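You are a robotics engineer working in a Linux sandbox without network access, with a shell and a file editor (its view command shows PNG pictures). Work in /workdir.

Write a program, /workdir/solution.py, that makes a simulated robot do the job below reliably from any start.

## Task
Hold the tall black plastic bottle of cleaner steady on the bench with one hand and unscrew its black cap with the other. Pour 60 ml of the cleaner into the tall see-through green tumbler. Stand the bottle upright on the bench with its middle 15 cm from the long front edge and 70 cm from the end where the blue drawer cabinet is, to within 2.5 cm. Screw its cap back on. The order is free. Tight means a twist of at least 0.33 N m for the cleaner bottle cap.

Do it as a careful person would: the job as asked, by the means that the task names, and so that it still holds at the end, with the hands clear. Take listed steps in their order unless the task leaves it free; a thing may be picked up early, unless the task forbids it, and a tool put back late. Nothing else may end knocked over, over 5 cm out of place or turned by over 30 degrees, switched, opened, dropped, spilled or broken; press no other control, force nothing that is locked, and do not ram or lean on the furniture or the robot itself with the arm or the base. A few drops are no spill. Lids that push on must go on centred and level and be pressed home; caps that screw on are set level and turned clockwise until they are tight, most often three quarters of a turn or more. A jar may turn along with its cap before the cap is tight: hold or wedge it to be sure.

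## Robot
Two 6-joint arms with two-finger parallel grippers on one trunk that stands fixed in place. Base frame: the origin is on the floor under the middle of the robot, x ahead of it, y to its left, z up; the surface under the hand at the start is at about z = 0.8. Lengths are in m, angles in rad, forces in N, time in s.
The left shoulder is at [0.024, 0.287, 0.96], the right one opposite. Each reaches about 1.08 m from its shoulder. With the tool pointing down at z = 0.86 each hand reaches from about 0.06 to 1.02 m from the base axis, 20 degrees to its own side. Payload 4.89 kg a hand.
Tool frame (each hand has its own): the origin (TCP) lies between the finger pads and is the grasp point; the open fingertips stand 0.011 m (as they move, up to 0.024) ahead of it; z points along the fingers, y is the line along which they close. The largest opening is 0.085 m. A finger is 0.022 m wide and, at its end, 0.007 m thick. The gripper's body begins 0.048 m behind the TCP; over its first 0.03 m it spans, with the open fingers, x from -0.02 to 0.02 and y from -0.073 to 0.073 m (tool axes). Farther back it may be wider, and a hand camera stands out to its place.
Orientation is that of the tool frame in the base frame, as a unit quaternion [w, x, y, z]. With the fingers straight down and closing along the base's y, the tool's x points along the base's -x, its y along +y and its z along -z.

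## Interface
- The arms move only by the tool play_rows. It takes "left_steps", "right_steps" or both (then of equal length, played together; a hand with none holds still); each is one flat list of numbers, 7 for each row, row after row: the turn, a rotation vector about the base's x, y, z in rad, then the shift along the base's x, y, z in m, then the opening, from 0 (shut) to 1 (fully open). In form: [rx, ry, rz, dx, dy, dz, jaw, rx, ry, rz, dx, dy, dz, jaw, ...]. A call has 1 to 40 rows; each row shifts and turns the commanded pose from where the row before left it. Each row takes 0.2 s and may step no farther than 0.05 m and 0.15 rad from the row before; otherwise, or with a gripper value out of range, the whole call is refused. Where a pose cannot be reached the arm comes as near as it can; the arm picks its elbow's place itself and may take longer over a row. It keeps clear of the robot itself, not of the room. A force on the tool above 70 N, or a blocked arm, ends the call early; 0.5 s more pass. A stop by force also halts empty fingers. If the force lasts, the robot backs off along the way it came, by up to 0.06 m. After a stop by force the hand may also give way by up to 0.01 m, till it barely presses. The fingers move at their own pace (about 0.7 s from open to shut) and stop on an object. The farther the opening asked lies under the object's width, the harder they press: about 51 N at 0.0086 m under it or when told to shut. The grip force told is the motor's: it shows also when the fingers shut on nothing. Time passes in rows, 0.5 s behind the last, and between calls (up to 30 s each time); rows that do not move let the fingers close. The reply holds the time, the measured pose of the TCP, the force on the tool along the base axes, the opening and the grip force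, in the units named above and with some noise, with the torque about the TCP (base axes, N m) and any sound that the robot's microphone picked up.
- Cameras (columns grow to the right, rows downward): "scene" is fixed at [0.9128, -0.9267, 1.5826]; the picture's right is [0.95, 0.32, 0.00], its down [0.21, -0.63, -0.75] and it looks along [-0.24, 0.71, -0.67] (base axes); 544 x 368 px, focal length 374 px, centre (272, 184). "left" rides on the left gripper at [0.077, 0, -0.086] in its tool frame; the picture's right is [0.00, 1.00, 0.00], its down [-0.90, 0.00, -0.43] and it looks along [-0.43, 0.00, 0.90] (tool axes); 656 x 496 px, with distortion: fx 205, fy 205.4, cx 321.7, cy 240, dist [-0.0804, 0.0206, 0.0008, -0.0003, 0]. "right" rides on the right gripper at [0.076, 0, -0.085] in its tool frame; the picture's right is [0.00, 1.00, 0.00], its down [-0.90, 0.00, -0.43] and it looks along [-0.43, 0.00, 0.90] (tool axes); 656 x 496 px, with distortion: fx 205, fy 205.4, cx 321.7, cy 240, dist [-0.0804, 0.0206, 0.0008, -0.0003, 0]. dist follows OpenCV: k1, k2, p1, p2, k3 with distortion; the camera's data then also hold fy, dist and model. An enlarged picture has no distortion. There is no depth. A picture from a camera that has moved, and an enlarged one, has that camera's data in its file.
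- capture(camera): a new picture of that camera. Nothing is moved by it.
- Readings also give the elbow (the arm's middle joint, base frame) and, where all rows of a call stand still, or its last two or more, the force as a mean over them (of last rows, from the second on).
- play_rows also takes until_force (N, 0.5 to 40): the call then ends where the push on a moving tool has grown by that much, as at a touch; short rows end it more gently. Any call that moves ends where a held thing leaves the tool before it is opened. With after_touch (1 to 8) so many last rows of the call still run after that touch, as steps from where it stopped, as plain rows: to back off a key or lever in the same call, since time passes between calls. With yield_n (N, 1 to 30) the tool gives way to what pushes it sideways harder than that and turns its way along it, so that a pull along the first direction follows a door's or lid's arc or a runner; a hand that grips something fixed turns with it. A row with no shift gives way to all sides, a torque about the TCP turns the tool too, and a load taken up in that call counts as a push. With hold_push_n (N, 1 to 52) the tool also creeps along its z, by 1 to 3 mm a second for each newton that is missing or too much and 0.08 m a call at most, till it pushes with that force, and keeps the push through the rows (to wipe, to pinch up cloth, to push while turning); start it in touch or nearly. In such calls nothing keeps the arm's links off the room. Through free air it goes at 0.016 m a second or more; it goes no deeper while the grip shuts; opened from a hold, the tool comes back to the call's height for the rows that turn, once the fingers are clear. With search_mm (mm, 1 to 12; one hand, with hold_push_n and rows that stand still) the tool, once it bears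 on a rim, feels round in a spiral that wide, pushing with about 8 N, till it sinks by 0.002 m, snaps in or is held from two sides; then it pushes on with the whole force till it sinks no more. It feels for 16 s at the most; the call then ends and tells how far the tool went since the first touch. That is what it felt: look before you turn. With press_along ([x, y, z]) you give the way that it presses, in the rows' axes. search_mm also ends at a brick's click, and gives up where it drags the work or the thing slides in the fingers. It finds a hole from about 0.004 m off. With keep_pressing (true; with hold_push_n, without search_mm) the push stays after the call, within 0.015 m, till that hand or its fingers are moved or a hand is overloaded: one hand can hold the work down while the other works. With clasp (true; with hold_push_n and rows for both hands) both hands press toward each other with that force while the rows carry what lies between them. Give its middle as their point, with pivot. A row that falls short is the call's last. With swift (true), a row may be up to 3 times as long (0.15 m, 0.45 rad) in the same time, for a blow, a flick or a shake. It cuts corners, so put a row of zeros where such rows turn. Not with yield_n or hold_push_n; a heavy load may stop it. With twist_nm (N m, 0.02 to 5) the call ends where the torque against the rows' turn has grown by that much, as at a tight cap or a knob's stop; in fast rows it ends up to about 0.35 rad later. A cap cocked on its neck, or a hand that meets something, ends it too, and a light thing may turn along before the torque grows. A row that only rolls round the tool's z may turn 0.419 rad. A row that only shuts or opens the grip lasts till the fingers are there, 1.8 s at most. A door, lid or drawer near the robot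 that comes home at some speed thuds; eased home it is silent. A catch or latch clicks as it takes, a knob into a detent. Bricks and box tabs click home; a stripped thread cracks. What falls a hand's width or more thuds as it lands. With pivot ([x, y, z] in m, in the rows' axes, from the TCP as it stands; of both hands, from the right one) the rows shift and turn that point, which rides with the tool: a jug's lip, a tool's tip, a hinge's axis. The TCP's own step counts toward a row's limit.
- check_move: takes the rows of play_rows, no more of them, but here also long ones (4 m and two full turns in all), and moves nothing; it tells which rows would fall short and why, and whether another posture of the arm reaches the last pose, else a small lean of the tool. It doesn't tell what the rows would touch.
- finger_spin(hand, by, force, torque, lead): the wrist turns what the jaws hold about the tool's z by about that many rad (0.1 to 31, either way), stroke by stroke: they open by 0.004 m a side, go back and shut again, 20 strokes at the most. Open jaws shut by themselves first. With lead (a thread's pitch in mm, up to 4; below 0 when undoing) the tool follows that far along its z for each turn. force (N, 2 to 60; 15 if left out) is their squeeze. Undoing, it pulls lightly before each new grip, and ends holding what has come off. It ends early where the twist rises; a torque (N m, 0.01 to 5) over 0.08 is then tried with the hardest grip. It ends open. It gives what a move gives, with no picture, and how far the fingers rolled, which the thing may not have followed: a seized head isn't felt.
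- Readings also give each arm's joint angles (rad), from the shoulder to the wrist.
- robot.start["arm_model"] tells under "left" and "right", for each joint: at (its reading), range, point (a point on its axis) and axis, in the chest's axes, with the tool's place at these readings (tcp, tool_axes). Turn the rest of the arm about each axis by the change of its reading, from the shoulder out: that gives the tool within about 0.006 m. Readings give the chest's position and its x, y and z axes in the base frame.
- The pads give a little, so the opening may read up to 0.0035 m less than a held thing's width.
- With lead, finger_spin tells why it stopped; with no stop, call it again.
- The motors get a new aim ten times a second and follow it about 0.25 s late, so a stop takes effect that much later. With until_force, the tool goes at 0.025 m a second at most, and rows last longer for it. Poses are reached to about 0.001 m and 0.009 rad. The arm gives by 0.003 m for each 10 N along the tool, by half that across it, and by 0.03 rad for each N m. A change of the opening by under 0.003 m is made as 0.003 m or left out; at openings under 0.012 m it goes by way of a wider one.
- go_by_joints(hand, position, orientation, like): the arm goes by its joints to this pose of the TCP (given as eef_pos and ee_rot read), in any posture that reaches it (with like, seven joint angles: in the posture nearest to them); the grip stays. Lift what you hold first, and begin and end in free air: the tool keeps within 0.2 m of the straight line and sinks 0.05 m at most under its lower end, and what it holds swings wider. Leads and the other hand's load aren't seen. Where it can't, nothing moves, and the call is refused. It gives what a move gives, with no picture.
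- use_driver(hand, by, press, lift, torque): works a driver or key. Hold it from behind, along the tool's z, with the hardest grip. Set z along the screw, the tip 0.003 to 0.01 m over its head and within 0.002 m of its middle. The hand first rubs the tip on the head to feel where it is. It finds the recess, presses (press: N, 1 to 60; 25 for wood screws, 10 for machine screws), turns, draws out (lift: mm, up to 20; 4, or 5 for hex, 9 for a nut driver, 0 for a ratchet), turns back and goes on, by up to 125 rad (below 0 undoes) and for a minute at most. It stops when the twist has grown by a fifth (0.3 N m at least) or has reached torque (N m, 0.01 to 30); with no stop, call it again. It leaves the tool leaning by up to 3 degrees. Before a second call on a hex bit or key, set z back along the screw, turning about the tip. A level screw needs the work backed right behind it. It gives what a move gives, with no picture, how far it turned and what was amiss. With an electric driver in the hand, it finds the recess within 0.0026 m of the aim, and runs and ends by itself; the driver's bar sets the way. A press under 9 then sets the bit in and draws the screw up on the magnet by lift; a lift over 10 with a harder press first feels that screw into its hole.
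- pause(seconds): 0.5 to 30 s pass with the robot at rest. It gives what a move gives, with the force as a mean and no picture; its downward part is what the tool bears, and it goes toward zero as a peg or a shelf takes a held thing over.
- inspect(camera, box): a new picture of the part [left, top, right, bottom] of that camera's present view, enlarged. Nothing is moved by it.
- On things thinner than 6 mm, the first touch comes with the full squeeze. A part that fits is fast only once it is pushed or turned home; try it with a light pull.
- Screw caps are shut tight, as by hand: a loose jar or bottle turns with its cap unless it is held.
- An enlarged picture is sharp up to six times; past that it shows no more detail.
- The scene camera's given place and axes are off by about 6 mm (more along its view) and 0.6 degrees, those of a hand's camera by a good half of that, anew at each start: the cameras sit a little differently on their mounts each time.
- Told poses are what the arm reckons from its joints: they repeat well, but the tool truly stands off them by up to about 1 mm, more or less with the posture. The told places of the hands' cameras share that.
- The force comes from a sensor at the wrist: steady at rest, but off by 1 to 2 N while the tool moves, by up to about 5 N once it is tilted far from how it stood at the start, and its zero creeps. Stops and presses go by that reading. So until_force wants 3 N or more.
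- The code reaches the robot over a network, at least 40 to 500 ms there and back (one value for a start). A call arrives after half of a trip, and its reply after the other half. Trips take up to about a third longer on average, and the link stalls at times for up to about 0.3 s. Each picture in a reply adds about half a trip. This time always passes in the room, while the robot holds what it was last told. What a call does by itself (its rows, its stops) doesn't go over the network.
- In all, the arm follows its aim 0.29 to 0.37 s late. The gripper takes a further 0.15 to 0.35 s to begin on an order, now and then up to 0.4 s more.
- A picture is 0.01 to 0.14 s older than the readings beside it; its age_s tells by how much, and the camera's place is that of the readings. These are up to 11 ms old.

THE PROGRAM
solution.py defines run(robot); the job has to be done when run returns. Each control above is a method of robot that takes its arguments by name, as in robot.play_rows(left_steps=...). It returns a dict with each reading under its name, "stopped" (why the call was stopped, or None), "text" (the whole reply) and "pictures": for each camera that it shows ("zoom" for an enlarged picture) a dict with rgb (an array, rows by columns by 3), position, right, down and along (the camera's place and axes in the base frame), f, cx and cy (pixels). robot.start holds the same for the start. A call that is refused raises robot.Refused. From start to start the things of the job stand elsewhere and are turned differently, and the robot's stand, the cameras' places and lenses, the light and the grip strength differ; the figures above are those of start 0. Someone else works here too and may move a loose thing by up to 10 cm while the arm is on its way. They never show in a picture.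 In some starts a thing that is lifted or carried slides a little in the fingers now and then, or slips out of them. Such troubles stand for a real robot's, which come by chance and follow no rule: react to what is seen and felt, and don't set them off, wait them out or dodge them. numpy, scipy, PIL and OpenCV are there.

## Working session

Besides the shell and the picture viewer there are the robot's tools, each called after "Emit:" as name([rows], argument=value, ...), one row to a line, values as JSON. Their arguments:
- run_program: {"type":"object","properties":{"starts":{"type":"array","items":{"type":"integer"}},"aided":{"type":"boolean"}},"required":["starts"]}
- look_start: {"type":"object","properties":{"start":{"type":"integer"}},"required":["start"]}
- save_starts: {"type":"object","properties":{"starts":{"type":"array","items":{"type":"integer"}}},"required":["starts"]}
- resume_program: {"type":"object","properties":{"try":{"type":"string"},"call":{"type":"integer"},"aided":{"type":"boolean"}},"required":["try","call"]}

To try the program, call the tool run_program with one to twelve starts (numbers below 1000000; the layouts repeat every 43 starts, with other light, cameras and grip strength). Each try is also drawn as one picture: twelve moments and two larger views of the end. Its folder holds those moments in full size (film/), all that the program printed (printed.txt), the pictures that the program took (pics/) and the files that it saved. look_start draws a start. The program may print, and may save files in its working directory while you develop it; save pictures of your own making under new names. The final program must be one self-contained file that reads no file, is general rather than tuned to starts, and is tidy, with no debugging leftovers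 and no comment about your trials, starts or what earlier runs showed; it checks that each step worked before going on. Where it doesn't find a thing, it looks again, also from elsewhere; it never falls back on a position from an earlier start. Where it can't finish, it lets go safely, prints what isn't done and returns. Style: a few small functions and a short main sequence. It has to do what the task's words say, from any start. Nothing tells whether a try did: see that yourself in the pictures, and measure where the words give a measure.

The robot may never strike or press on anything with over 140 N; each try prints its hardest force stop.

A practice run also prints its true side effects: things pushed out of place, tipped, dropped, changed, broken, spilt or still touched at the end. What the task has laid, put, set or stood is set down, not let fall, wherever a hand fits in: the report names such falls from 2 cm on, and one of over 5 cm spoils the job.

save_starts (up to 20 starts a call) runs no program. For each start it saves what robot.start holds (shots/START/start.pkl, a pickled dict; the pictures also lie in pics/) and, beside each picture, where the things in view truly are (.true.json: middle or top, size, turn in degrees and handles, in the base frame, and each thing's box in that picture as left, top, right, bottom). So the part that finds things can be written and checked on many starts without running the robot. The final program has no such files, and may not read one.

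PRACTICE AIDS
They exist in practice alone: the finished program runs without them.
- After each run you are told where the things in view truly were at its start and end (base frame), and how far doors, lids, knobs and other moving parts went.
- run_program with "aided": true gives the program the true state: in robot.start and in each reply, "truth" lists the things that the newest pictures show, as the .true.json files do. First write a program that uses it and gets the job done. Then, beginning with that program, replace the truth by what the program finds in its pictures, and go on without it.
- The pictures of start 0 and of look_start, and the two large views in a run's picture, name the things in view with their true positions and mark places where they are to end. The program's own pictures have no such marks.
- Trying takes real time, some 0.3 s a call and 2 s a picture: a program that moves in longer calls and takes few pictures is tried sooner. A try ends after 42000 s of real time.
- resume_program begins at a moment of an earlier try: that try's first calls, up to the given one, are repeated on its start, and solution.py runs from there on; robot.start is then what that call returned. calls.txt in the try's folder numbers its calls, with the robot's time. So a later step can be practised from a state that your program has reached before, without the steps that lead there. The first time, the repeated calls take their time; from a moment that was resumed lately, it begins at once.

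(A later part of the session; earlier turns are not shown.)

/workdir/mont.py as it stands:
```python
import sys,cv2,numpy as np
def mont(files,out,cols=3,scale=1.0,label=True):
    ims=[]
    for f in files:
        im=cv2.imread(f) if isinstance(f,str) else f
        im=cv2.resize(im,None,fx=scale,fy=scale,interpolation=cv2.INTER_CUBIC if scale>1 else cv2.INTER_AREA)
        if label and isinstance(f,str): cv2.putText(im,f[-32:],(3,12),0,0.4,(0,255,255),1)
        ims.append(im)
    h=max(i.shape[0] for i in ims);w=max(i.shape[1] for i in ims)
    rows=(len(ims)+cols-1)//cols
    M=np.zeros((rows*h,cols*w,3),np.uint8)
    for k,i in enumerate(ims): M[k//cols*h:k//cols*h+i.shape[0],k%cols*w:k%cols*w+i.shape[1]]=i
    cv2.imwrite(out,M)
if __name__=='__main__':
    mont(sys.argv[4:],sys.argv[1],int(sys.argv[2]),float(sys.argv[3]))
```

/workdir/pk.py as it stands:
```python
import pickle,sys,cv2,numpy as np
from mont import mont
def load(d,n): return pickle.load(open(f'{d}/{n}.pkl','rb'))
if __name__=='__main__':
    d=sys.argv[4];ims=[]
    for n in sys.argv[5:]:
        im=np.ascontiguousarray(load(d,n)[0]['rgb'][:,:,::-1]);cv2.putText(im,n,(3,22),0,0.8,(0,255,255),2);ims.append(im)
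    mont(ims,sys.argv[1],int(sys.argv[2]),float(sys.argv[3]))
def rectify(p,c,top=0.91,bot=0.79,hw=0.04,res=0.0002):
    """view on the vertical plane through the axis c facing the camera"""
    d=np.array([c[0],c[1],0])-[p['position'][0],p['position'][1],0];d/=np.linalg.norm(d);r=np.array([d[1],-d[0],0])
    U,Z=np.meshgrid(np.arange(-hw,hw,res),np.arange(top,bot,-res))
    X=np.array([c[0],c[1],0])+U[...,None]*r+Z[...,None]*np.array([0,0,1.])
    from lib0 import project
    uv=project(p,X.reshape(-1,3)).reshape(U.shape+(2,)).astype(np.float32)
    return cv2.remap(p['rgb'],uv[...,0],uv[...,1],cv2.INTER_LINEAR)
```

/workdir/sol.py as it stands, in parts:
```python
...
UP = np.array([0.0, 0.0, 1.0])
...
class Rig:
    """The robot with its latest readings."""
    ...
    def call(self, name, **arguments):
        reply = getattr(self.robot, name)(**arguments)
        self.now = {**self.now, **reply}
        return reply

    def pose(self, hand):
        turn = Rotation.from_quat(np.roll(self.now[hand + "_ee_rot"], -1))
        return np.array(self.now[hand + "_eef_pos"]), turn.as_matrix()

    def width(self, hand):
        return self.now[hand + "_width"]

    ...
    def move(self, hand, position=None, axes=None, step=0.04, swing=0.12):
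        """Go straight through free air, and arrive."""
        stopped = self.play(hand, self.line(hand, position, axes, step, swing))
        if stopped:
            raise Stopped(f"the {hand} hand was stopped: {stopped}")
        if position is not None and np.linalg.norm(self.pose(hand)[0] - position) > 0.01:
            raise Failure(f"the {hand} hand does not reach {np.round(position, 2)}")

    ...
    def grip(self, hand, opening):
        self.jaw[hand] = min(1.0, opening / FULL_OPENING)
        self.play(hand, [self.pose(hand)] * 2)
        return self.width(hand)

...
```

Emit:
run_program(starts=[0,1,2], aided=true)

```text
start 0: the program ran to its end; ended at 114 s after 69 calls; force stops 0; side effects: none; picture: runs/013_start0/film.png
truly, at the start (base frame, m): cleaner bottle middle [0.579, -0.015, 0.882], turned -36.0 degrees; rinse tumbler middle [0.947, 0.118, 0.846], turned -90.0 degrees; front bench strip top [0.53, -0.05, 0.8], turned -90.0 degrees; cleaner bottle cap middle [0.579, -0.015, 0.962], turned -36.0 degrees; airbrush handle middle [0.757, 0.024, 0.806], turned -6.0 degrees; air valve middle [0.786, 0.069, 0.806], turned 51.0 degrees; needle case middle [0.834, 0.144, 0.808], turned 69.0 degrees; airbrush body middle [0.806, 0.003, 0.808], turned 101.0 degrees; needle guide middle [0.829, 0.061, 0.803], turned -174.0 degrees
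truly, at the end (base frame, m): cleaner bottle middle [0.579, -0.015, 0.882], turned -36.0 degrees; rinse tumbler middle [0.947, 0.118, 0.846], turned -90.0 degrees; front bench strip top [0.53, -0.05, 0.8], turned -90.0 degrees; cleaner bottle cap middle [0.579, -0.015, 0.962], turned -36.0 degrees; spray trigger middle [0.825, 0.55, 0.897], slid to -0.0 (shut 0.0, open 0.003); whole airbrush middle [0.815, 0.55, 0.877], turned -90.0 degrees; air hose middle [0.795, 0.547, 0.813]; airbrush stand middle [0.825, 0.56, 0.846], turned -90.0 degrees; regulator knob middle [0.991, 0.5, 0.984], turned to 0.0 degrees (shut 0.0, open 280.0)
truly, parts that move: turntable plate turns from 0 (shut) to 360 (open) degrees: 0 at the start, 0 to 0 on the way, 0 at the end; pliers handle turns from 0 (shut) to 28 (open) degrees: -0 at the start, -0 to -0 on the way, -0 at the end; spray trigger slides from 0 (shut) to 3 (open) mm: -0 at the start, -0 to -0 on the way, -0 at the end; regulator knob turns from 0 (shut) to 280 (open) degrees: 0 at the start, 0 to 0 on the way, 0 at the end
9, -0.015, 0.882], 0), 'rinse tumbler': ([0.947, 0.118, 0.846], 0), 'cleaner bottle cap': ([0.579, -0.015, 0.962], 0)}]
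BOTTLE [ 0.579  -0.0157  0.8   ] 0.39001676
  [p49 t=76.4 right {'cleaner bottle': ([0.579, -0.015, 0.882], 0), 'rinse tumbler': ([0.947, 0.118, 0.846], 0), 'cleaner bottle cap': ([0.579, -0.015, 0.962], 0)}]
BOTTLE [ 0.5755 -0.0117  0.8   ] 0.42946246
  [p51 t=78.9 right {'cleaner bottle': ([0.579, -0.015, 0.882], 0), 'rinse tumbler': ([0.947, 0.118, 0.846], 0), 'cleaner bottle cap': ([0.579, -0.015, 0.962], 0)}]
FOUND [ 0.5785 -0.0185  0.8   ] 0.5472047
  [p53 t=83.1 right {'cleaner bottle': ([0.579, -0.015, 0.882], 0), 'rinse tumbler': ([0.947, 0.118, 0.846], 0), 'cleaner bottle cap': ([0.579, -0.015, 0.962], 0)}]
BOTTLE [ 0.5795 -0.016   0.8   ] 0.39613152
  [p55 t=87.9 right {'cleaner bottle': ([0.579, -0.015, 0.882], 0), 'rinse tumbler': ([0.947, 0.118, 0.846], 0), 'cleaner bottle cap': ([0.579, -0.015, 0.962], 0)}]
BOTTLE [ 0.5755 -0.012   0.8   ] 0.43189523
  [p57 t=90.4 right {'cleaner bottle': ([0.579, -0.015, 0.882], 0), 'rinse tumbler': ([0.947, 0.118, 0.846], 0), 'cleaner bottle cap': ([0.579, -0.015, 0.962], 0)}]
FOUND [ 0.578  -0.0185  0.8   ] 0.5469733
  [p59 t=94.6 right {'cleaner bottle': ([0.579, -0.015, 0.882], 0), 'rinse tumbler': ([0.947, 0.118, 0.846], 0), 'cleaner bottle cap': ([0.579, -0.015, 0.962], 0)}]
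BOTTLE [ 0.5795 -0.016   0.8   ] 0.38672605
  [p61 t=99.5 right {'cleaner bottle': ([0.579, -0.015, 0.882], 0), 'rinse tumbler': ([0.947, 0.118, 0.846], 0), 'cleaner bottle cap': ([0.579, -0.015, 0.962], 0)}]
BOTTLE [ 0.5755 -0.0125  0.8   ] 0.43124783
  [p63 t=101.9 right {'cleaner bottle': ([0.579, -0.015, 0.882], 0), 'rinse tumbler': ([0.947, 0.118, 0.846], 0), 'cleaner bottle cap': ([0.579, -0.015, 0.962], 0)}]
FOUND [ 0.5785 -0.0185  0.8   ] 0.55025053
  [p65 t=106.1 right {'cleaner bottle': ([0.579, -0.015, 0.882], 0), 'rinse tumbler': ([0.947, 0.118, 0.846], 0), 'cleaner bottle cap': ([0.579, -0.015, 0.962], 0)}]
BOTTLE [ 0.579 -0.016  0.8  ] 0.39529988
  [p67 t=111.0 right {'cleaner bottle': ([0.579, -0.015, 0.882], 0), 'rinse tumbler': ([0.947, 0.118, 0.846], 0), 'cleaner bottle cap': ([0.579, -0.015, 0.962], 0)}]
BOTTLE [ 0.5755 -0.012   0.8   ] 0.43019482
  [p69 t=113.4 right {'cleaner bottle': ([0.579, -0.015, 0.882], 0), 'rinse tumbler': ([0.947, 0.118, 0.846], 0), 'cleaner bottle cap': ([0.579, -0.015, 0.962], 0)}]
FOUND [ 0.578  -0.0185  0.8   ] 0.55256414
Not done: the bottle does not stand still

start 1: the program ran to its end; ended at 286 s after 117 calls; force stops 0; side effects: none; picture: runs/013_start1/film.png
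truly, at the start (base frame, m): cleaner bottle middle [0.499, 0.006, 0.882], turned -171.0 degrees; rinse tumbler middle [0.847, 0.118, 0.846], turned -90.0 degrees; front bench strip top [0.43, -0.05, 0.8], turned -90.0 degrees; spray trigger middle [0.725, 0.55, 0.897], slid to -0.0 (shut 0.0, open 0.003); cleaner bottle cap middle [0.499, 0.006, 0.962], turned -171.0 degrees; whole airbrush middle [0.715, 0.55, 0.877], turned -90.0 degrees; blue paint bottle cap middle [0.865, 0.295, 0.865], turned -90.0 degrees; green paint jar cap middle [0.847, 0.186, 0.872], turned -15.0 degrees; regulator knob middle [0.891, 0.5, 0.984], turned to 0.0 degrees (shut 0.0, open 280.0); needle case middle [0.734, 0.144, 0.808], turned 69.0 degrees; teal paint bottle cap middle [0.889, 0.161, 0.897], turned -90.0 degrees; blue paint bottle middle [0.865, 0.295, 0.834], turned -90.0 degrees; red paint bottle cap middle [0.895, 0.245, 0.865], turned -90.0 degrees; air hose middle [0.695, 0.547, 0.813]; green paint jar middle [0.847, 0.186, 0.837], turned -15.0 degrees; air valve middle [0.686, 0.069, 0.806], turned 51.0 degrees
truly, at the end (base frame, m): cleaner bottle middle [0.433, -0.15, 0.882], turned -169.0 degrees; rinse tumbler middle [0.847, 0.118, 0.846], turned -90.0 degrees; front bench strip top [0.43, -0.05, 0.8], turned -90.0 degrees; cleaner bottle cap middle [0.433, -0.15, 0.962], turned -171.0 degrees; airbrush handle middle [0.657, 0.024, 0.806], turned -6.0 degrees; big cleaning brush middle [0.689, -0.13, 0.804], turned -4.0 degrees; small cleaning brush middle [0.674, -0.117, 0.803], turned -51.0 degrees; airbrush body middle [0.706, 0.003, 0.808], turned 101.0 degrees; small plastic cup middle [0.717, -0.052, 0.816], turned -90.0 degrees; air valve middle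 [0.686, 0.069, 0.806], turned 51.0 degrees; paper towel middle [0.725, -0.032, 0.803], its own corners [[0.6, 0.106, 0.8], [0.597, -0.148, 0.8], [0.849, -0.177, 0.8], [0.843, 0.09, 0.833]], 100% lying open; spring guide middle [0.706, 0.052, 0.805], turned 9.0 degrees; wooden clay tool middle [0.724, -0.199, 0.805], turned -94.0 degrees; needle guide middle [0.729, 0.061, 0.803], turned -174.0 degrees; blue paintbrush middle [0.739, -0.136, 0.803], turned -58.0 degrees; steel pick middle [0.731, -0.217, 0.803], turned -85.0 degrees
truly, parts that move: spray trigger slides from 0 (shut) to 3 (open) mm: -0 at the start, -0 to -0 on the way, -0 at the end; regulator knob turns from 0 (shut) to 280 (open) degrees: 0 at the start, 0 to 0 on the way, 0 at the end; turntable plate turns from 0 (shut) to 360 (open) degrees: 0 at the start, 0 to 0 on the way, 0 at the end; drain lever turns from 0 (shut) to 90 (open) degrees: -0 at the start, -0 to -0 on the way, -0 at the end; pliers handle turns from 0 (shut) to 28 (open) degrees: -0 at the start, -0 to -0 on the way, -0 at the end
.893 ] 0.7458935379981995
  [p92 t=190.1 left {'cleaner bottle': ([0.776, 0.061, 0.914], 77), 'rinse tumbler': ([0.847, 0.118, 0.846], 0), 'cleaner bottle cap': ([0.433, -0.329, 0.991], 1)}]
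GAUGE [0.8414 0.1232 0.8931] 0.7392406463623047
DIP 246 86.22434524996574 8 expected 8.00005921645726 gain 0.0 level 0.0 0.19575652877489724
  [p95 t=195.5 left {'cleaner bottle': ([0.776, 0.061, 0.914], 77), 'rinse tumbler': ([0.847, 0.118, 0.846], 0), 'cleaner bottle cap': ([0.433, -0.329, 0.991], 1)}]
GAUGE [0.8414 0.1231 0.8931] 0.7356204986572266
DIP 216 88.24922189561023 8 expected 7.998643333680775 gain 10.937692512609642 level 10.937692512609642 0.35820965766906765
  [p98 t=202.8 left {'cleaner bottle': ([0.776, 0.061, 0.914], 77), 'rinse tumbler': ([0.847, 0.118, 0.846], 0), 'cleaner bottle cap': ([0.433, -0.329, 0.991], 1)}]
GAUGE [0.8413 0.1233 0.8931] 0.7045604586601257
DIP 216 88.8050260873375 16 expected 25.000219339315777 gain 17.2232215401106 level 28.16091405272024 0.4078119575977326
  [p101 t=209.2 left {'cleaner bottle': ([0.776, 0.061, 0.914], 77), 'rinse tumbler': ([0.847, 0.118, 0.846], 0), 'cleaner bottle cap': ([0.433, -0.329, 0.991], 1)}]
GAUGE [0.8417 0.1232 0.8931] 0.7358797192573547
DIP 185 90.73493211048341 13 expected 19.102838443916227 gain 49.12646220231554 level 77.28737625503578 0.26398709217707295
  [p102 t=209.2 left {'cleaner bottle': ([0.776, 0.061, 0.914], 77), 'rinse tumbler': ([0.847, 0.118, 0.846], 0), 'cleaner bottle cap': ([0.433, -0.329, 0.991], 1)}]
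MOUTH [0.0895 0.0008 0.0035] 0.713484525680542
  [108 t=228.4 play_rows stopped: stopped in row 11 (left hand): the force on the tool changed by as much as was asked; the commanded pose now lies on the row's line, as far along as the tool got]
STAND True [ 0.4325 -0.1476  0.8754]
  [p109 t=228.4 left {'cleaner bottle': ([0.434, -0.151, 0.883], 0), 'rinse tumbler': ([0.847, 0.118, 0.846], 0), 'cleaner bottle cap': ([0.433, -0.329, 0.991], 1)}]
MOUTH [0.0896 0.0008 0.0062] 0.6937820315361023
  [112 t=239.7 play_rows stopped: stopped in row 6 (right hand): it sank and bears again, or is held from two sides; the commanded pose is now the measured one]
stopped in row 6 (right hand): it sank and bears again, or is held from two sides; the commanded pose is now the measured one [-0.0004 -0.0021  0.0042]
  [113 t=279.0 finger_spin stopped: the twist at the wrist rose to the torque asked for]
SPIN the twist at the wrist rose to the torque asked for 5.952 [-0.0008 -0.0025  0.0025] 0.0636

start 2: the program ran to its end; ended at 258 s after 120 calls; force stops 0; side effects: none; picture: runs/013_start2/film.png
truly, at the start (base frame, m): cleaner bottle middle [0.499, -0.116, 0.882], turned 68.0 degrees; rinse tumbler middle [0.897, 0.018, 0.846], turned -90.0 degrees; front bench strip top [0.48, -0.15, 0.8], turned -90.0 degrees; cleaner bottle cap middle [0.499, -0.116, 0.962], turned 68.0 degrees; spout cap middle [0.868, -0.465, 0.931], turned -90.0 degrees; wooden clay tool middle [0.774, -0.299, 0.805], turned -94.0 degrees; sculpting spatula middle [0.789, -0.328, 0.802], turned -84.0 degrees; steel pick middle [0.781, -0.317, 0.803], turned -85.0 degrees; pliers handle middle [0.804, -0.348, 0.806], turned to -0.0 degrees (shut 0.0, open 28.0); pliers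 middle [0.797, -0.364, 0.805], turned -73.0 degrees; big cleaning brush middle [0.739, -0.23, 0.804], turned -4.0 degrees; wash bottle middle [0.905, -0.465, 0.885], turned -90.0 degrees; blue paintbrush middle [0.789, -0.236, 0.803], turned -58.0 degrees; small plastic cup middle [0.767, -0.152, 0.816], turned -90.0 degrees
truly, at the end (base frame, m): cleaner bottle middle [0.488, -0.252, 0.882], turned 67.0 degrees; rinse tumbler middle [0.897, 0.018, 0.846], turned -90.0 degrees; front bench strip top [0.48, -0.15, 0.8], turned -90.0 degrees; cleaner bottle cap middle [0.488, -0.252, 0.962], turned 65.0 degrees; airbrush handle middle [0.707, -0.076, 0.806], turned -6.0 degrees; big cleaning brush middle [0.739, -0.23, 0.804], turned -4.0 degrees; small cleaning brush middle [0.724, -0.217, 0.803], turned -51.0 degrees; airbrush body middle [0.756, -0.097, 0.808], turned 101.0 degrees; small plastic cup middle [0.767, -0.152, 0.816], turned -90.0 degrees; air valve middle [0.736, -0.031, 0.806], turned 51.0 degrees; paper towel middle [0.775, -0.132, 0.802], its own corners [[0.65, 0.006, 0.8], [0.647, -0.248, 0.8], [0.899, -0.277, 0.8], [0.893, -0.01, 0.834]], 100% lying open; spring guide middle [0.756, -0.048, 0.805], turned 9.0 degrees; wooden clay tool middle [0.774, -0.299, 0.805], turned -94.0 degrees; chuck nut middle [0.764, -0.025, 0.804], turned 179.0 degrees; needle guide middle [0.779, -0.039, 0.803], turned -174.0 degrees; blue paintbrush middle [0.789, -0.236, 0.803], turned -58.0 degrees
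truly, parts that move: pliers handle turns from 0 (shut) to 28 (open) degrees: -0 at the start, -0 to -0 on the way, -0 at the end; turntable plate turns from 0 (shut) to 360 (open) degrees: 0 at the start, 0 to 0 on the way, 0 at the end; spray trigger slides from 0 (shut) to 3 (open) mm: -0 at the start, -0 to -0 on the way, -0 at the end; regulator knob turns from 0 (shut) to 280 (open) degrees: 0 at the start, 0 to 0 on the way, 0 at the end; drain lever turns from 0 (shut) to 90 (open) degrees: -0 at the start, -0 to -0 on the way, -0 at the end; compressor power key slides from 0 (shut) to 2 (open) mm: -0 at the start, -0 to -0 on the way, -0 at the end
 0.0 level 0.0 0.15112480421861008
  [p95 t=174.1 left {'cleaner bottle': ([0.825, -0.037, 0.913], 76), 'rinse tumbler': ([0.897, 0.018, 0.846], 0), 'cleaner bottle cap': ([0.486, -0.43, 0.99], 0)}]
GAUGE [0.8957 0.0208 0.8945] 0.6580362319946289
DIP 235 86.97156649258787 8 expected 7.998564597024426 gain 0.0 level 0.0 0.18825678726037348
  [p98 t=178.8 left {'cleaner bottle': ([0.825, -0.037, 0.913], 76), 'rinse tumbler': ([0.897, 0.018, 0.846], 0), 'cleaner bottle cap': ([0.486, -0.43, 0.99], 0)}]
GAUGE [0.8957 0.0207 0.8944] 0.644252598285675
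DIP 205 88.99042632723 8 expected 8.004056713488893 gain 9.422777965745931 level 9.422777965745931 0.44402208328247056
  [p101 t=185.2 left {'cleaner bottle': ([0.825, -0.037, 0.913], 76), 'rinse tumbler': ([0.897, 0.018, 0.846], 0), 'cleaner bottle cap': ([0.486, -0.43, 0.99], 0)}]
GAUGE [0.8967 0.0203 0.894 ] 0.592860996723175
DIP 201 89.78111088692003 16 expected 24.999791515567154 gain 19.398921805260144 level 28.821699771006077 0.3027926762898763
  [p104 t=191.0 left {'cleaner bottle': ([0.825, -0.037, 0.913], 76), 'rinse tumbler': ([0.897, 0.018, 0.846], 0), 'cleaner bottle cap': ([0.486, -0.43, 0.99], 0)}]
GAUGE [0.8968 0.0203 0.8939] 0.6078495979309082
DIP 172 91.5497703817396 13 expected 18.704539257239077 gain 52.619552701465224 level 81.4412524724713 0.2508733590443929
  [p105 t=191.0 left {'cleaner bottle': ([0.825, -0.037, 0.913], 76), 'rinse tumbler': ([0.897, 0.018, 0.846], 0), 'cleaner bottle cap': ([0.486, -0.43, 0.99], 0)}]
MOUTH [0.0933 0.0014 0.0122] 0.7402390241622925
  [111 t=208.3 play_rows stopped: stopped in row 11 (left hand): the force on the tool changed by as much as was asked; the commanded pose now lies on the row's line, as far along as the tool got]
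STAND True [ 0.4857 -0.2496  0.8746]
  [p112 t=208.3 left {'cleaner bottle': ([0.488, -0.253, 0.883], 0), 'rinse tumbler': ([0.897, 0.018, 0.846], 0), 'cleaner bottle cap': ([0.486, -0.43, 0.99], 0)}]
MOUTH [0.0948 0.0015 0.0194] 0.6420868635177612
  [115 t=220.9 play_rows stopped: stopped in row 6 (right hand): it sank and bears again, or is held from two sides; the commanded pose is now the measured one]
stopped in row 6 (right hand): it sank and bears again, or is held from two sides; the commanded pose is now the measured one [ 0.0028 -0.0019  0.0043]
  [116 t=250.9 finger_spin stopped: the twist at the wrist rose to the torque asked for]
SPIN the twist at the wrist rose to the torque asked for 5.341 [ 0.0022 -0.0018  0.0013] 0.0654
```

```bash
cd /workdir && ls runs/013_start1 | head -80 | tr '\n' ' '; grep -v '^  \[p' runs/013_start1/printed.txt | head -40; python3 pk.py v/a.png 3 0.8 runs/013_start1 p86 p89 p92 p95 p98 p101
```

```text
calls.txt film film.png p10.pkl p101.pkl p102.pkl p109.pkl p13.pkl p16.pkl p18.pkl p2.pkl p30.pkl p32.pkl p4.pkl p6.pkl p67.pkl p81.pkl p82.pkl p83.pkl p86.pkl p87.pkl p89.pkl p9.pkl p92.pkl p95.pkl p98.pkl pics printed.txt solution.py EDGES (array([0.9999, 0.0102]), np.float64(0.27983227271033595)) (array([-0.0102,  0.9999]), np.float64(-0.852147270503798))
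EDGES (array([0.9998, 0.0182]), np.float64(0.27347307437199064)) (array([-0.0182,  0.9998]), np.float64(-0.8567593362088188))
MIDDLE (array([0.9999, 0.0105]), np.float64(0.28195263456592967))
GOAL [ 0.4335 -0.1489  0.8   ]
RIM [0.8435 0.1177 0.8915] [0.8339 0.1253 0.9047] 0.9753788113594055 0.05374687
FOUND [0.4965 0.003  0.8   ] 0.59458107
BOTTLE [0.4995 0.008  0.8   ] 0.41526085
BOTTLE [0.4965 0.004  0.8   ] 0.5304274
ERROR [0.0027 0.     0.    ]
BOTTLE [0.4968 0.0034 0.8   ] 0.5179823
BOTTLE [0.4968 0.0024 0.8   ] 0.41723946
  [46 t=71.1 play_rows stopped: stopped in row 6 (right hand): the force on the tool changed by as much as was asked; the commanded pose now lies on the row's line, as far along as the tool got]
SET True [ 0.4335 -0.1491  0.977 ] 2.5100000000000002
  [63 t=140.6 finger_spin stopped: it has come off its thread and is still held]
SPIN it has come off its thread and is still held [ 0.4331 -0.1494  0.9866] 0.0321 0.0639
MOUTH [0.0893 0.001  0.0057] 0.6908280849456787
LEFTLOAD 2.5299999999999994
RIM [0.8419 0.1193 0.8915] [0.8283 0.1228 0.8984] 0.8720741271972656 0.19012098
MOUTH [0.0891 0.0008 0.0045] 0.5900521874427795
MOUTH [0.0895 0.0006 0.0036] 0.7057409286499023
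GAUGE [0.8405 0.1234 0.8939] 0.9325992465019226
GAUGE [0.8416 0.1231 0.893 ] 0.7458935379981995
GAUGE [0.8414 0.1232 0.8931] 0.7392406463623047
DIP 246 86.22434524996574 8 expected 8.00005921645726 gain 0.0 level 0.0 0.19575652877489724
GAUGE [0.8414 0.1231 0.8931] 0.7356204986572266
DIP 216 88.24922189561023 8 expected 7.998643333680775 gain 10.937692512609642 level 10.937692512609642 0.35820965766906765
GAUGE [0.8413 0.1233 0.8931] 0.7045604586601257
DIP 216 88.8050260873375 16 expected 25.000219339315777 gain 17.2232215401106 level 28.16091405272024 0.4078119575977326
GAUGE [0.8417 0.1232 0.8931] 0.7358797192573547
DIP 185 90.73493211048341 13 expected 19.102838443916227 gain 49.12646220231554 level 77.28737625503578 0.26398709217707295
MOUTH [0.0895 0.0008 0.0035] 0.713484525680542
  [108 t=228.4 play_rows stopped: stopped in row 11 (left hand): the force on the tool changed by as much as was asked; the commanded pose now lies on the row's line, as far along as the tool got]
STAND True [ 0.4325 -0.1476  0.8754]
MOUTH [0.0896 0.0008 0.0062] 0.6937820315361023
  [112 t=239.7 play_rows stopped: stopped in row 6 (right hand): it sank and bears again, or is held from two sides; the commanded pose is now the measured one]
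stopped in row 6 (right hand): it sank and bears again, or is held from two sides; the commanded pose is now the measured one [-0.0004 -0.0021  0.0042]
  [113 t=279.0 finger_spin stopped: the twist at the wrist rose to the torque asked for]
SPIN the twist at the wrist rose to the torque asked for 5.952 [-0.0008 -0.0025  0.0025] 0.0636
```

View /workdir/v/a.png

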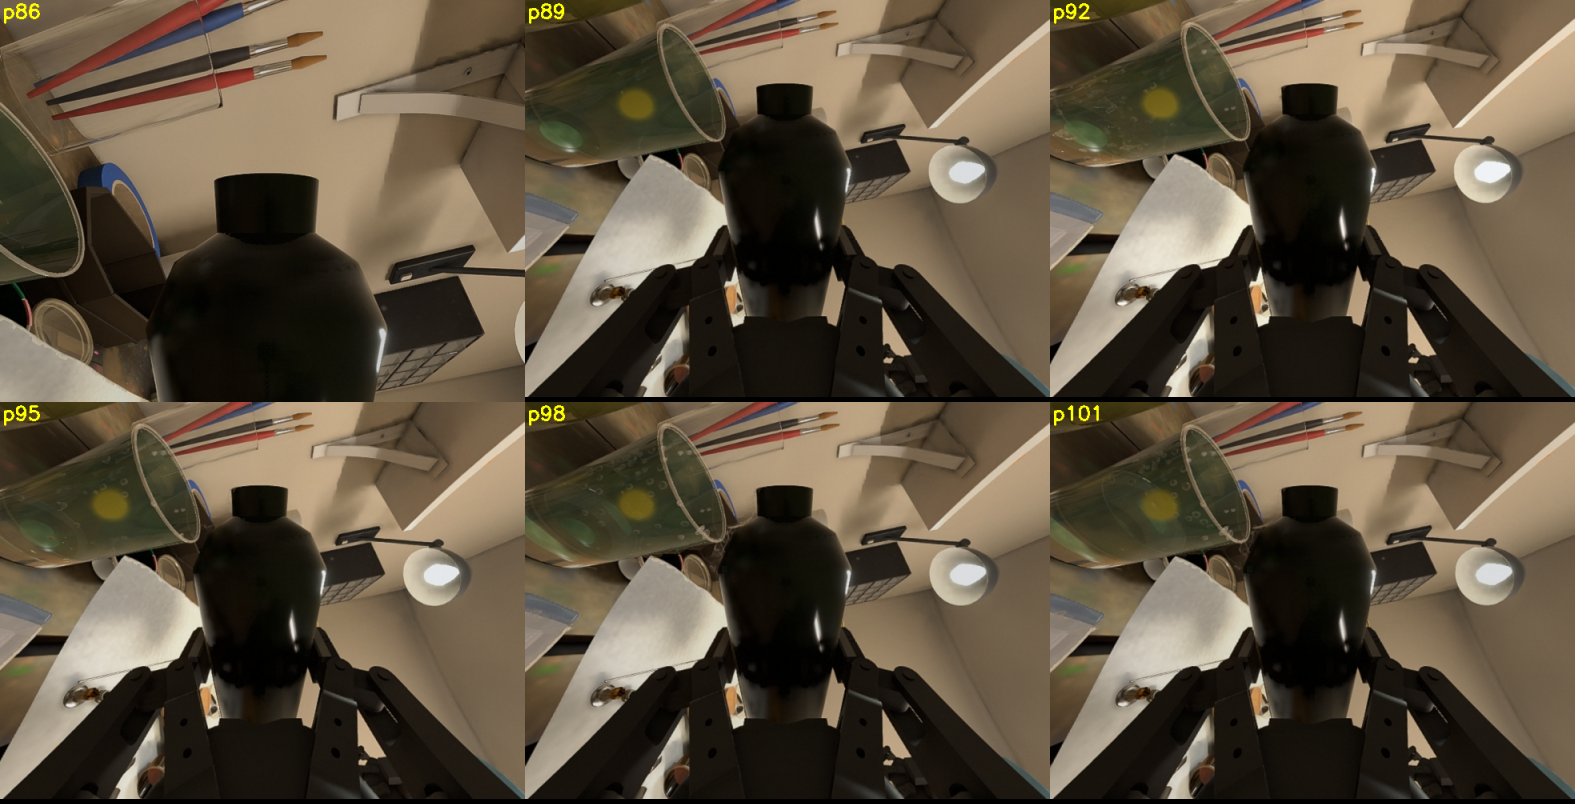

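```bash
cd /workdir && cat > t2.py <<'E'
import numpy as np,cv2,sys
from pk import load
from mont import mont
ims=[]
for d,ns in (('runs/013_start1',['p89','p95','p98','p101']),('runs/013_start2',['p92','p98','p101','p104'])):
  for n in ns:
    p=load(d,n)[0];im=p['rgb'][0:230,0:280,::-1].astype(np.float32)
    im=np.clip((im-20)*2.0,0,255).astype(np.uint8)
    im=cv2.resize(np.ascontiguousarray(np.rot90(im)),None,fx=1.8,fy=1.8,interpolation=cv2.INTER_CUBIC)
    ims.append(im)
mont(ims,'v/a.png',4,1.0)
E
python3 t2.py
```

```text
(no output)
```

View /workdir/v/a.png

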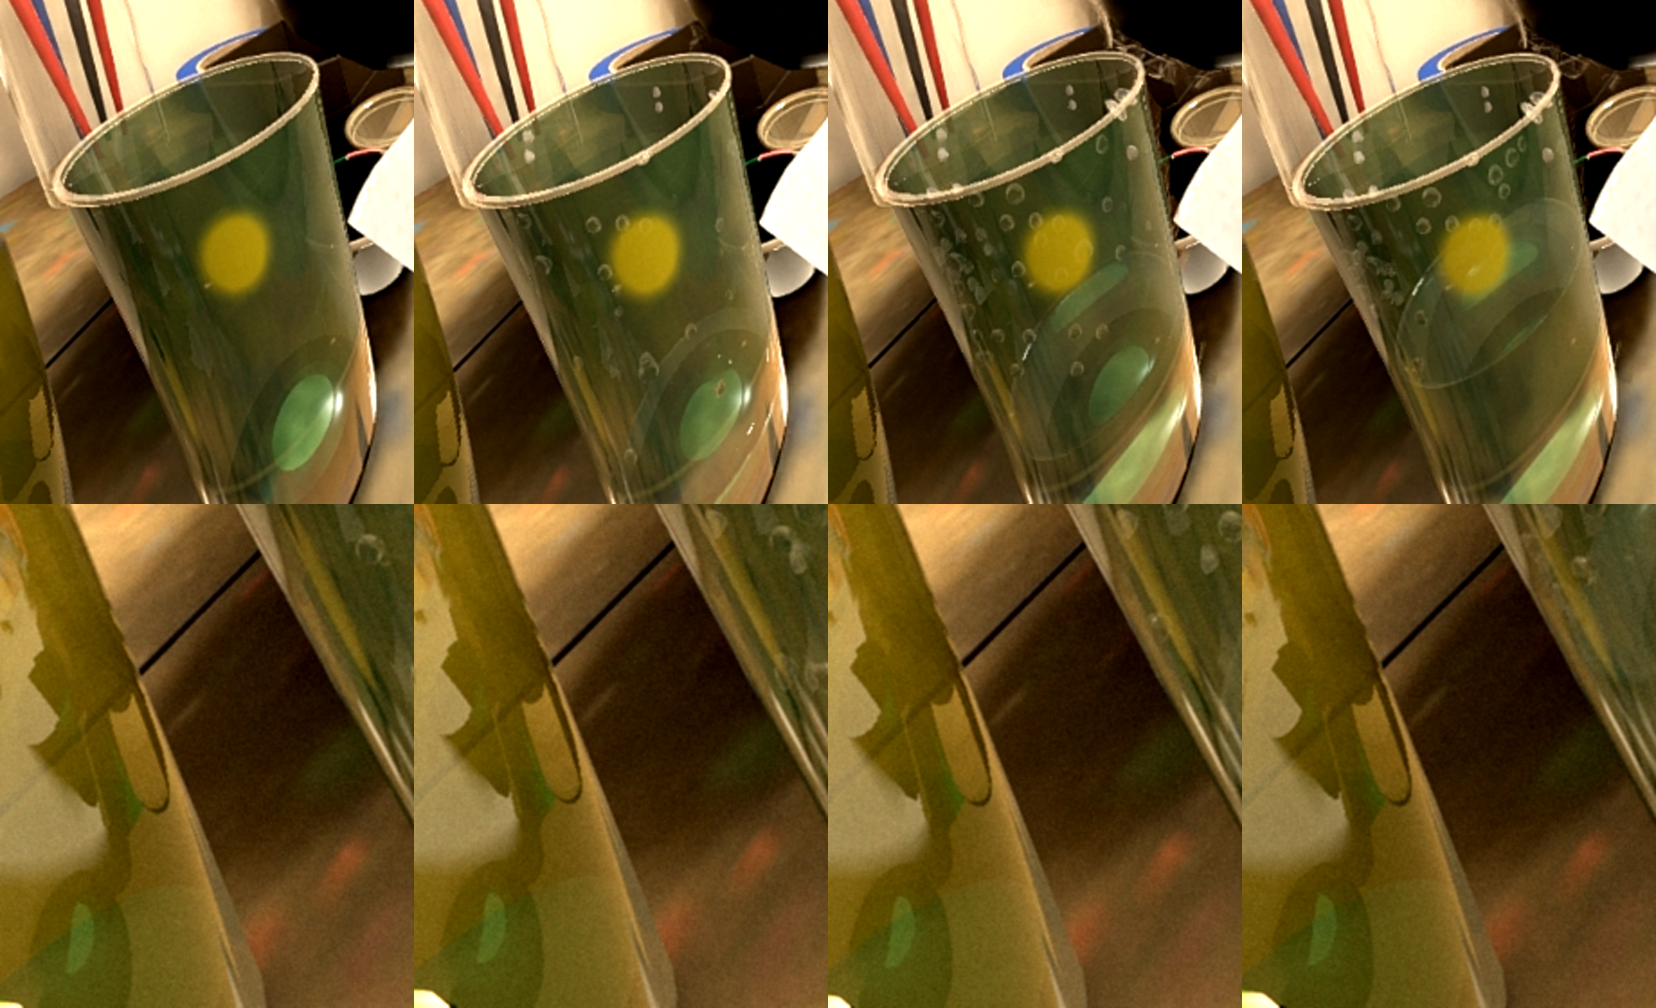

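```bash
cd /workdir && cat > t2.py <<'E'
import numpy as np,cv2,sys
from pk import load
from mont import mont
ims=[]
for d,ns in (('runs/013_start2',['p89','p92','p95','p98','p101','p104']),):
  for n in ns:
    p=load(d,n)[0];im=p['rgb'][:,:,::-1].astype(np.float32)
    im=np.clip((im-15)*1.8,0,255).astype(np.uint8)
    im=np.ascontiguousarray(np.rot90(im))
    ims.append(im)
mont(ims,'v/a.png',3,0.9)
E
python3 t2.py; grep -v '^  \[p' runs/013_start2/printed.txt | grep -E 'SET|LEFT|MOUTH|GAUGE|DIP|RIM'
```

```text
RIM [0.9015 0.0136 0.8915] [0.8886 0.0266 0.9053] 0.9508040547370911 0.07417275
SET True [ 0.4869 -0.2514  0.977 ] 2.7
MOUTH [0.0946 0.0014 0.0197] 0.6389439105987549
LEFTLOAD 2.63
RIM [0.9026 0.0146 0.8915] [0.882  0.0197 0.9021] 0.8724932670593262 0.18928128
MOUTH [0.0947 0.0005 0.0193] 0.49663373827934265
MOUTH [0.0931 0.001  0.0116] 0.7384834885597229
GAUGE [0.8948 0.0212 0.8954] 0.8990483283996582
GAUGE [0.8956 0.0208 0.8943] 0.6684036254882812
GAUGE [0.8953 0.0209 0.8945] 0.6596391797065735
DIP 265 84.94873905425437 8 expected 8.000064785715153 gain 0.0 level 0.0 0.15112480421861008
GAUGE [0.8957 0.0208 0.8945] 0.6580362319946289
DIP 235 86.97156649258787 8 expected 7.998564597024426 gain 0.0 level 0.0 0.18825678726037348
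GAUGE [0.8957 0.0207 0.8944] 0.644252598285675
DIP 205 88.99042632723 8 expected 8.004056713488893 gain 9.422777965745931 level 9.422777965745931 0.44402208328247056
GAUGE [0.8967 0.0203 0.894 ] 0.592860996723175
DIP 201 89.78111088692003 16 expected 24.999791515567154 gain 19.398921805260144 level 28.821699771006077 0.3027926762898763
GAUGE [0.8968 0.0203 0.8939] 0.6078495979309082
DIP 172 91.5497703817396 13 expected 18.704539257239077 gain 52.619552701465224 level 81.4412524724713 0.2508733590443929
MOUTH [0.0933 0.0014 0.0122] 0.7402390241622925
MOUTH [0.0948 0.0015 0.0194] 0.6420868635177612
```

View /workdir/v/a.png

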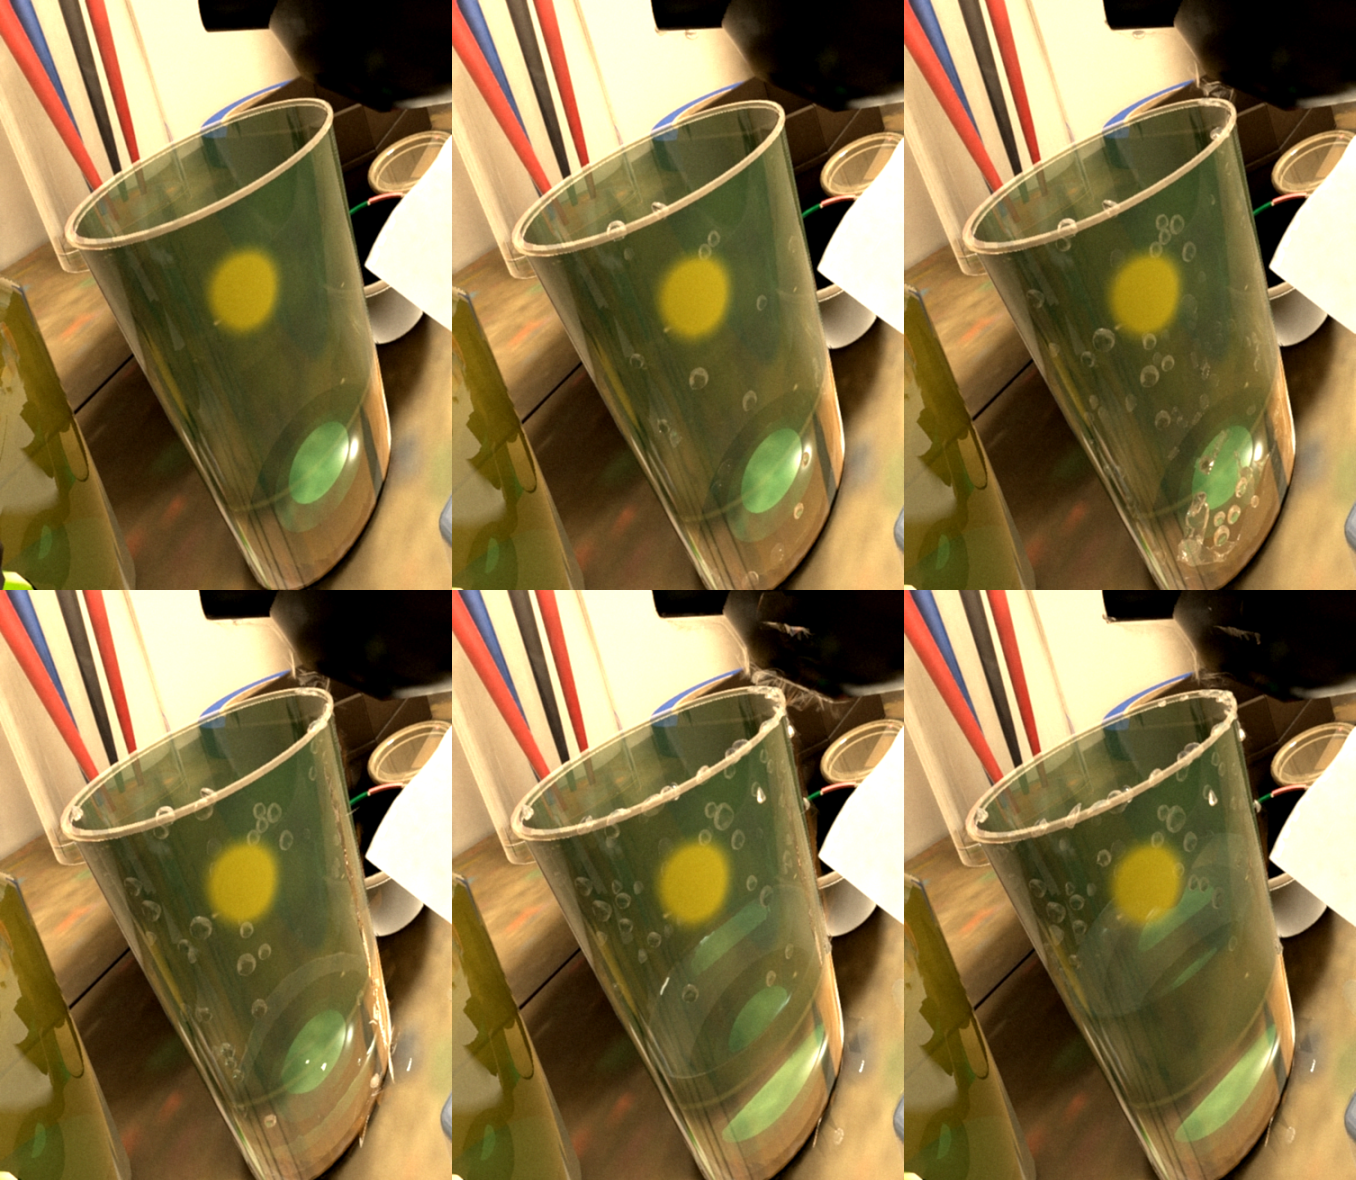

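```bash
cd /workdir && sed -n '44,68p' runs/013_start1/calls.txt | cut -c1-150; cat > src/z_dev.py <<'E'


# ---- development logging
np.set_printoptions(precision=4, suppress=True, linewidth=200)
import pickle as _pickle, builtins as _b
_log = open("log.txt", "a", buffering=1)
def print(*a, **k):
    _b.print(*a, **k, file=_log)
    if a and isinstance(a[0], str) and not a[0].isupper() and not a[0].startswith("  ["):
        _b.print(*a, **k)
_call = Rig.call
_count = [0]
def _logged(self, name, **arguments):
    reply = _call(self, name, **arguments)
    _count[0] += 1
    if reply.get("stopped"):
        print(f"  [{_count[0]} t={self.now.get('time_s')} {name} stopped: {reply['stopped']}]")
    if "sound" in reply.get("text", "") or "heard" in reply.get("text", ""):
        print(f"  [{_count[0]} SOUND", [l for l in reply["text"].splitlines() if "sound" in l or "heard" in l])
    for cam, pic in (reply.get("pictures") or {}).items():
        things = {t["name"][-7:]: (t["centre"], t["tilt"]) for t in reply.get("truth", []) if t["name"] in ("cleaner bottle", "cleaner bottle cap", "rinse tumbler")}
        _pickle.dump((pic, {k: v for k, v in self.now.items() if k != "pictures"}), open(f"p{_count[0]}.pkl", "wb"))
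        print(f"  [p{_count[0]} t={self.now.get('time_s')} {arguments.get('camera')} {things or ''}]")
    return reply
Rig.call = _logged
def resumed(robot, left=None, right=None):
    start = dict(robot.start)
    start.update(robot.pause(seconds=0.5))
    start["pictures"] = {h: robot.capture(camera=h)["pictures"][h] for h in ("left", "right")}
    robot.start = start
    rig = Rig(robot)
    if left is not None: rig.jaw["left"] = left
    if right is not None: rig.jaw["right"] = right
    return rig
E
cat > exp.sh <<'E'
cd /workdir; cat src/[a-f]_*.py > sol.py; cat sol.py src/z_dev.py $1 > solution.py; python3 -c "import solution"; rm -f log.txt
E
cat > x1.py <<'E'
def run(robot):
    rig = resumed(robot, left=0.0, right=0.0)
    print("pose", rig.pose("left")[0], rig.width("left"), rig.width("right"))
    home = rig.pose("left")[0]
    def rest(t=2):
        r = rig.call("pause", seconds=t)
        return np.array(r["left_ft_force"]), np.array(r["left_torque"])
    for k in range(8):
        rig.grip("left", 0)
        rig.move("left", home + 0.003 * UP, step=0.002)
        rest(1)
        a, ta = rest()
        z0 = rig.pose("left")[0]
        rig.grip("left", 0.075)
        b0, _ = rest(1)
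        b, tb = rest()
        print("w", a - b, (a - b0)[2].round(2), ta - tb, (rig.pose("left")[0] - z0) * 1000, a[2])
        rig.move("left", home, step=0.002)
E
sh exp.sh x1.py
```

```text
44 65.5 s play_rows
45 69.0 s play_rows
46 71.1 s play_rows
47 74.5 s play_rows
48 76.5 s play_rows
49 77.7 s play_rows
50 78.8 s play_rows
51 80.0 s play_rows
52 81.2 s play_rows
53 82.5 s play_rows
54 83.7 s play_rows
55 85.0 s play_rows
56 86.2 s play_rows
57 87.3 s play_rows
58 88.5 s play_rows
59 95.5 s play_rows
60 97.1 s play_rows
61 99.6 s play_rows
62 100.8 s play_rows
63 140.6 s finger_spin
64 142.2 s play_rows
65 146.2 s play_rows
66 148.9 s play_rows
67 149.4 s capture
68 151.9 s play_rows
```

Emit:
resume_program(try="runs/013_start1", call=67)

```text
start 1: the program ran to its end; ended at 281 s after 67 calls; force stops 0; side effects: cleaner bottle/cap is still touched; picture: runs/014_start1/film.png
truly, at the start (base frame, m): cleaner bottle middle [0.499, 0.006, 0.882], turned -171.0 degrees; rinse tumbler middle [0.847, 0.118, 0.846], turned -90.0 degrees; front bench strip top [0.43, -0.05, 0.8], turned -90.0 degrees; spray trigger middle [0.725, 0.55, 0.897], slid to -0.0 (shut 0.0, open 0.003); cleaner bottle cap middle [0.499, 0.006, 0.962], turned -171.0 degrees; whole airbrush middle [0.715, 0.55, 0.877], turned -90.0 degrees; blue paint bottle cap middle [0.865, 0.295, 0.865], turned -90.0 degrees; green paint jar cap middle [0.847, 0.186, 0.872], turned -15.0 degrees; regulator knob middle [0.891, 0.5, 0.984], turned to 0.0 degrees (shut 0.0, open 280.0); needle case middle [0.734, 0.144, 0.808], turned 69.0 degrees; teal paint bottle cap middle [0.889, 0.161, 0.897], turned -90.0 degrees; blue paint bottle middle [0.865, 0.295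, 0.834], turned -90.0 degrees; red paint bottle cap middle [0.895, 0.245, 0.865], turned -90.0 degrees; air hose middle [0.695, 0.547, 0.813]; green paint jar middle [0.847, 0.186, 0.837], turned -15.0 degrees; air valve middle [0.686, 0.069, 0.806], turned 51.0 degrees
truly, at the end (base frame, m): cleaner bottle middle [0.44, -0.16, 0.882], turned -166.0 degrees; rinse tumbler middle [0.847, 0.118, 0.846], turned -90.0 degrees; front bench strip top [0.43, -0.05, 0.8], turned -90.0 degrees; cleaner bottle cap middle [0.433, -0.329, 0.991], turned -171.0 degrees; big cleaning brush middle [0.689, -0.13, 0.804], turned -4.0 degrees; small cleaning brush middle [0.674, -0.117, 0.803], turned -51.0 degrees; airbrush handle middle [0.657, 0.024, 0.806], turned -6.0 degrees; wooden clay tool middle [0.724, -0.199, 0.805], turned -94.0 degrees; small plastic cup middle [0.717, -0.052, 0.816], turned -90.0 degrees; airbrush body middle [0.706, 0.003, 0.808], turned 101.0 degrees; steel pick middle [0.731, -0.217, 0.803], turned -85.0 degrees; sculpting spatula middle [0.739, -0.228, 0.802], turned -84.0 degrees; paper towel middle [0.725, -0.032, 0.803], its own corners [[0.6, 0.106, 0.8], [0.597, -0.148, 0.8], [0.849, -0.177, 0.8], [0.844, 0.09, 0.833]], 100% lying open; blue paintbrush middle [0.739, -0.136, 0.803], turned -58.0 degrees; air valve middle [0.686, 0.069, 0.806], turned 51.0 degrees; pliers handle middle [0.754, -0.248, 0.806], turned to -0.0 degrees (shut 0.0, open 28.0)
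truly, parts that move: spray trigger slides from 0 (shut) to 3 (open) mm: -0 at the start, -0 to -0 on the way, -0 at the end; regulator knob turns from 0 (shut) to 280 (open) degrees: 0 at the start, 0 to 0 on the way, 0 at the end; turntable plate turns from 0 (shut) to 360 (open) degrees: 0 at the start, 0 to 0 on the way, 0 at the end; compressor power key slides from 0 (shut) to 2 (open) mm: -0 at the start, -0 to -0 on the way, -0 at the end; drain lever turns from 0 (shut) to 90 (open) degrees: -0 at the start, -0 to -0 on the way, -0 at the end; pliers handle turns from 0 (shut) to 28 (open) degrees: -0 at the start, -0 to -0 on the way, -0 at the end
pose [ 0.4322 -0.1458  0.8754] 0.0639 0.0321
w [-0.5  0.7 -2.9] -3.0 [-0.03 -0.03  0.  ] [0.  0.  0.1] -0.5
w [ 0.1  0.  -2.1] -2.2 [ 0.    0.   -0.01] [0.  0.  0.1] 0.2
w [-0.1  0.4 -2.3] -2.3 [ 0.04  0.04 -0.02] [-0.1 -0.2  0.5] 0.2
w [ 0.2 -0.2 -2.6] -2.3 [ 0.01  0.02 -0.02] [ 0.2 -0.2  0.9] 0.2
w [ 0.5 -0.7 -2.6] -2.8 [ 0.01  0.01 -0.01] [0. 0. 0.] -0.4
w [ 0.1  0.1 -2.5] -2.6 [ 0.04  0.01 -0.04] [0.  0.  0.9] -0.2
w [ 0.2  0.  -2.3] -2.3 [ 0.05  0.04 -0.02] [ 0.2 -0.2  0.4] 0.0
w [ 0.2  0.  -2.1] -2.1 [ 0.05  0.04 -0.02] [0.1 0.1 0.8] 0.6
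```

```bash
cd /workdir && grep -n "pause\|mean" e*.py | head -20; grep -rh -i "mean" runs/00[5-9]*/printed.txt runs/01[01]*/printed.txt | head -5 | cut -c1-400
```

```text
e1.py:6:    for i in range(3): print(b.call('pause',seconds=2)['text'])
e1.py:28:    for i in range(3): print(b.call('pause',seconds=2)['text'])
e2.py:17:    short(b.call('pause',seconds=3),'left')
e2.py:20:    for i in range(3): short(b.call('pause',seconds=3),'left')
e2.py:23:        short(b.call('pause',seconds=3),'left')
e2.py:25:        for i in range(2): short(b.call('pause',seconds=3),'left')
e2.py:27:        o=b.call('pause',seconds=10);print(o['time_s'],o['left_mean force'],o['right_mean force'])
e3.py:25:            o=b.call('pause',seconds=1);print(o['time_s'],o['left_mean force'])
e4.py:16:    b.call('pause',seconds=1)
e4.py:22:        o=b.call('pause',seconds=0.5);print(o['time_s'],o['left_mean force'])
e5.py:2:    return np.array(b.call('pause',seconds=s)['left_mean force'])
left_mean force: [-0.19, 0.04, 0.28]
right_mean force: [-0.02, -0.01, -0.01]
left_mean force: [-0.16, 0.03, 0.27]
right_mean force: [-0.03, -0.02, 0.03]
left_mean force: [-0.16, 0.03, 0.28]
```

```bash
cd /workdir && sed -i 's/r\["left_ft_force"\]/r["left_mean force"]/' x1.py && sh exp.sh x1.py
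```

```text
(no output)
```

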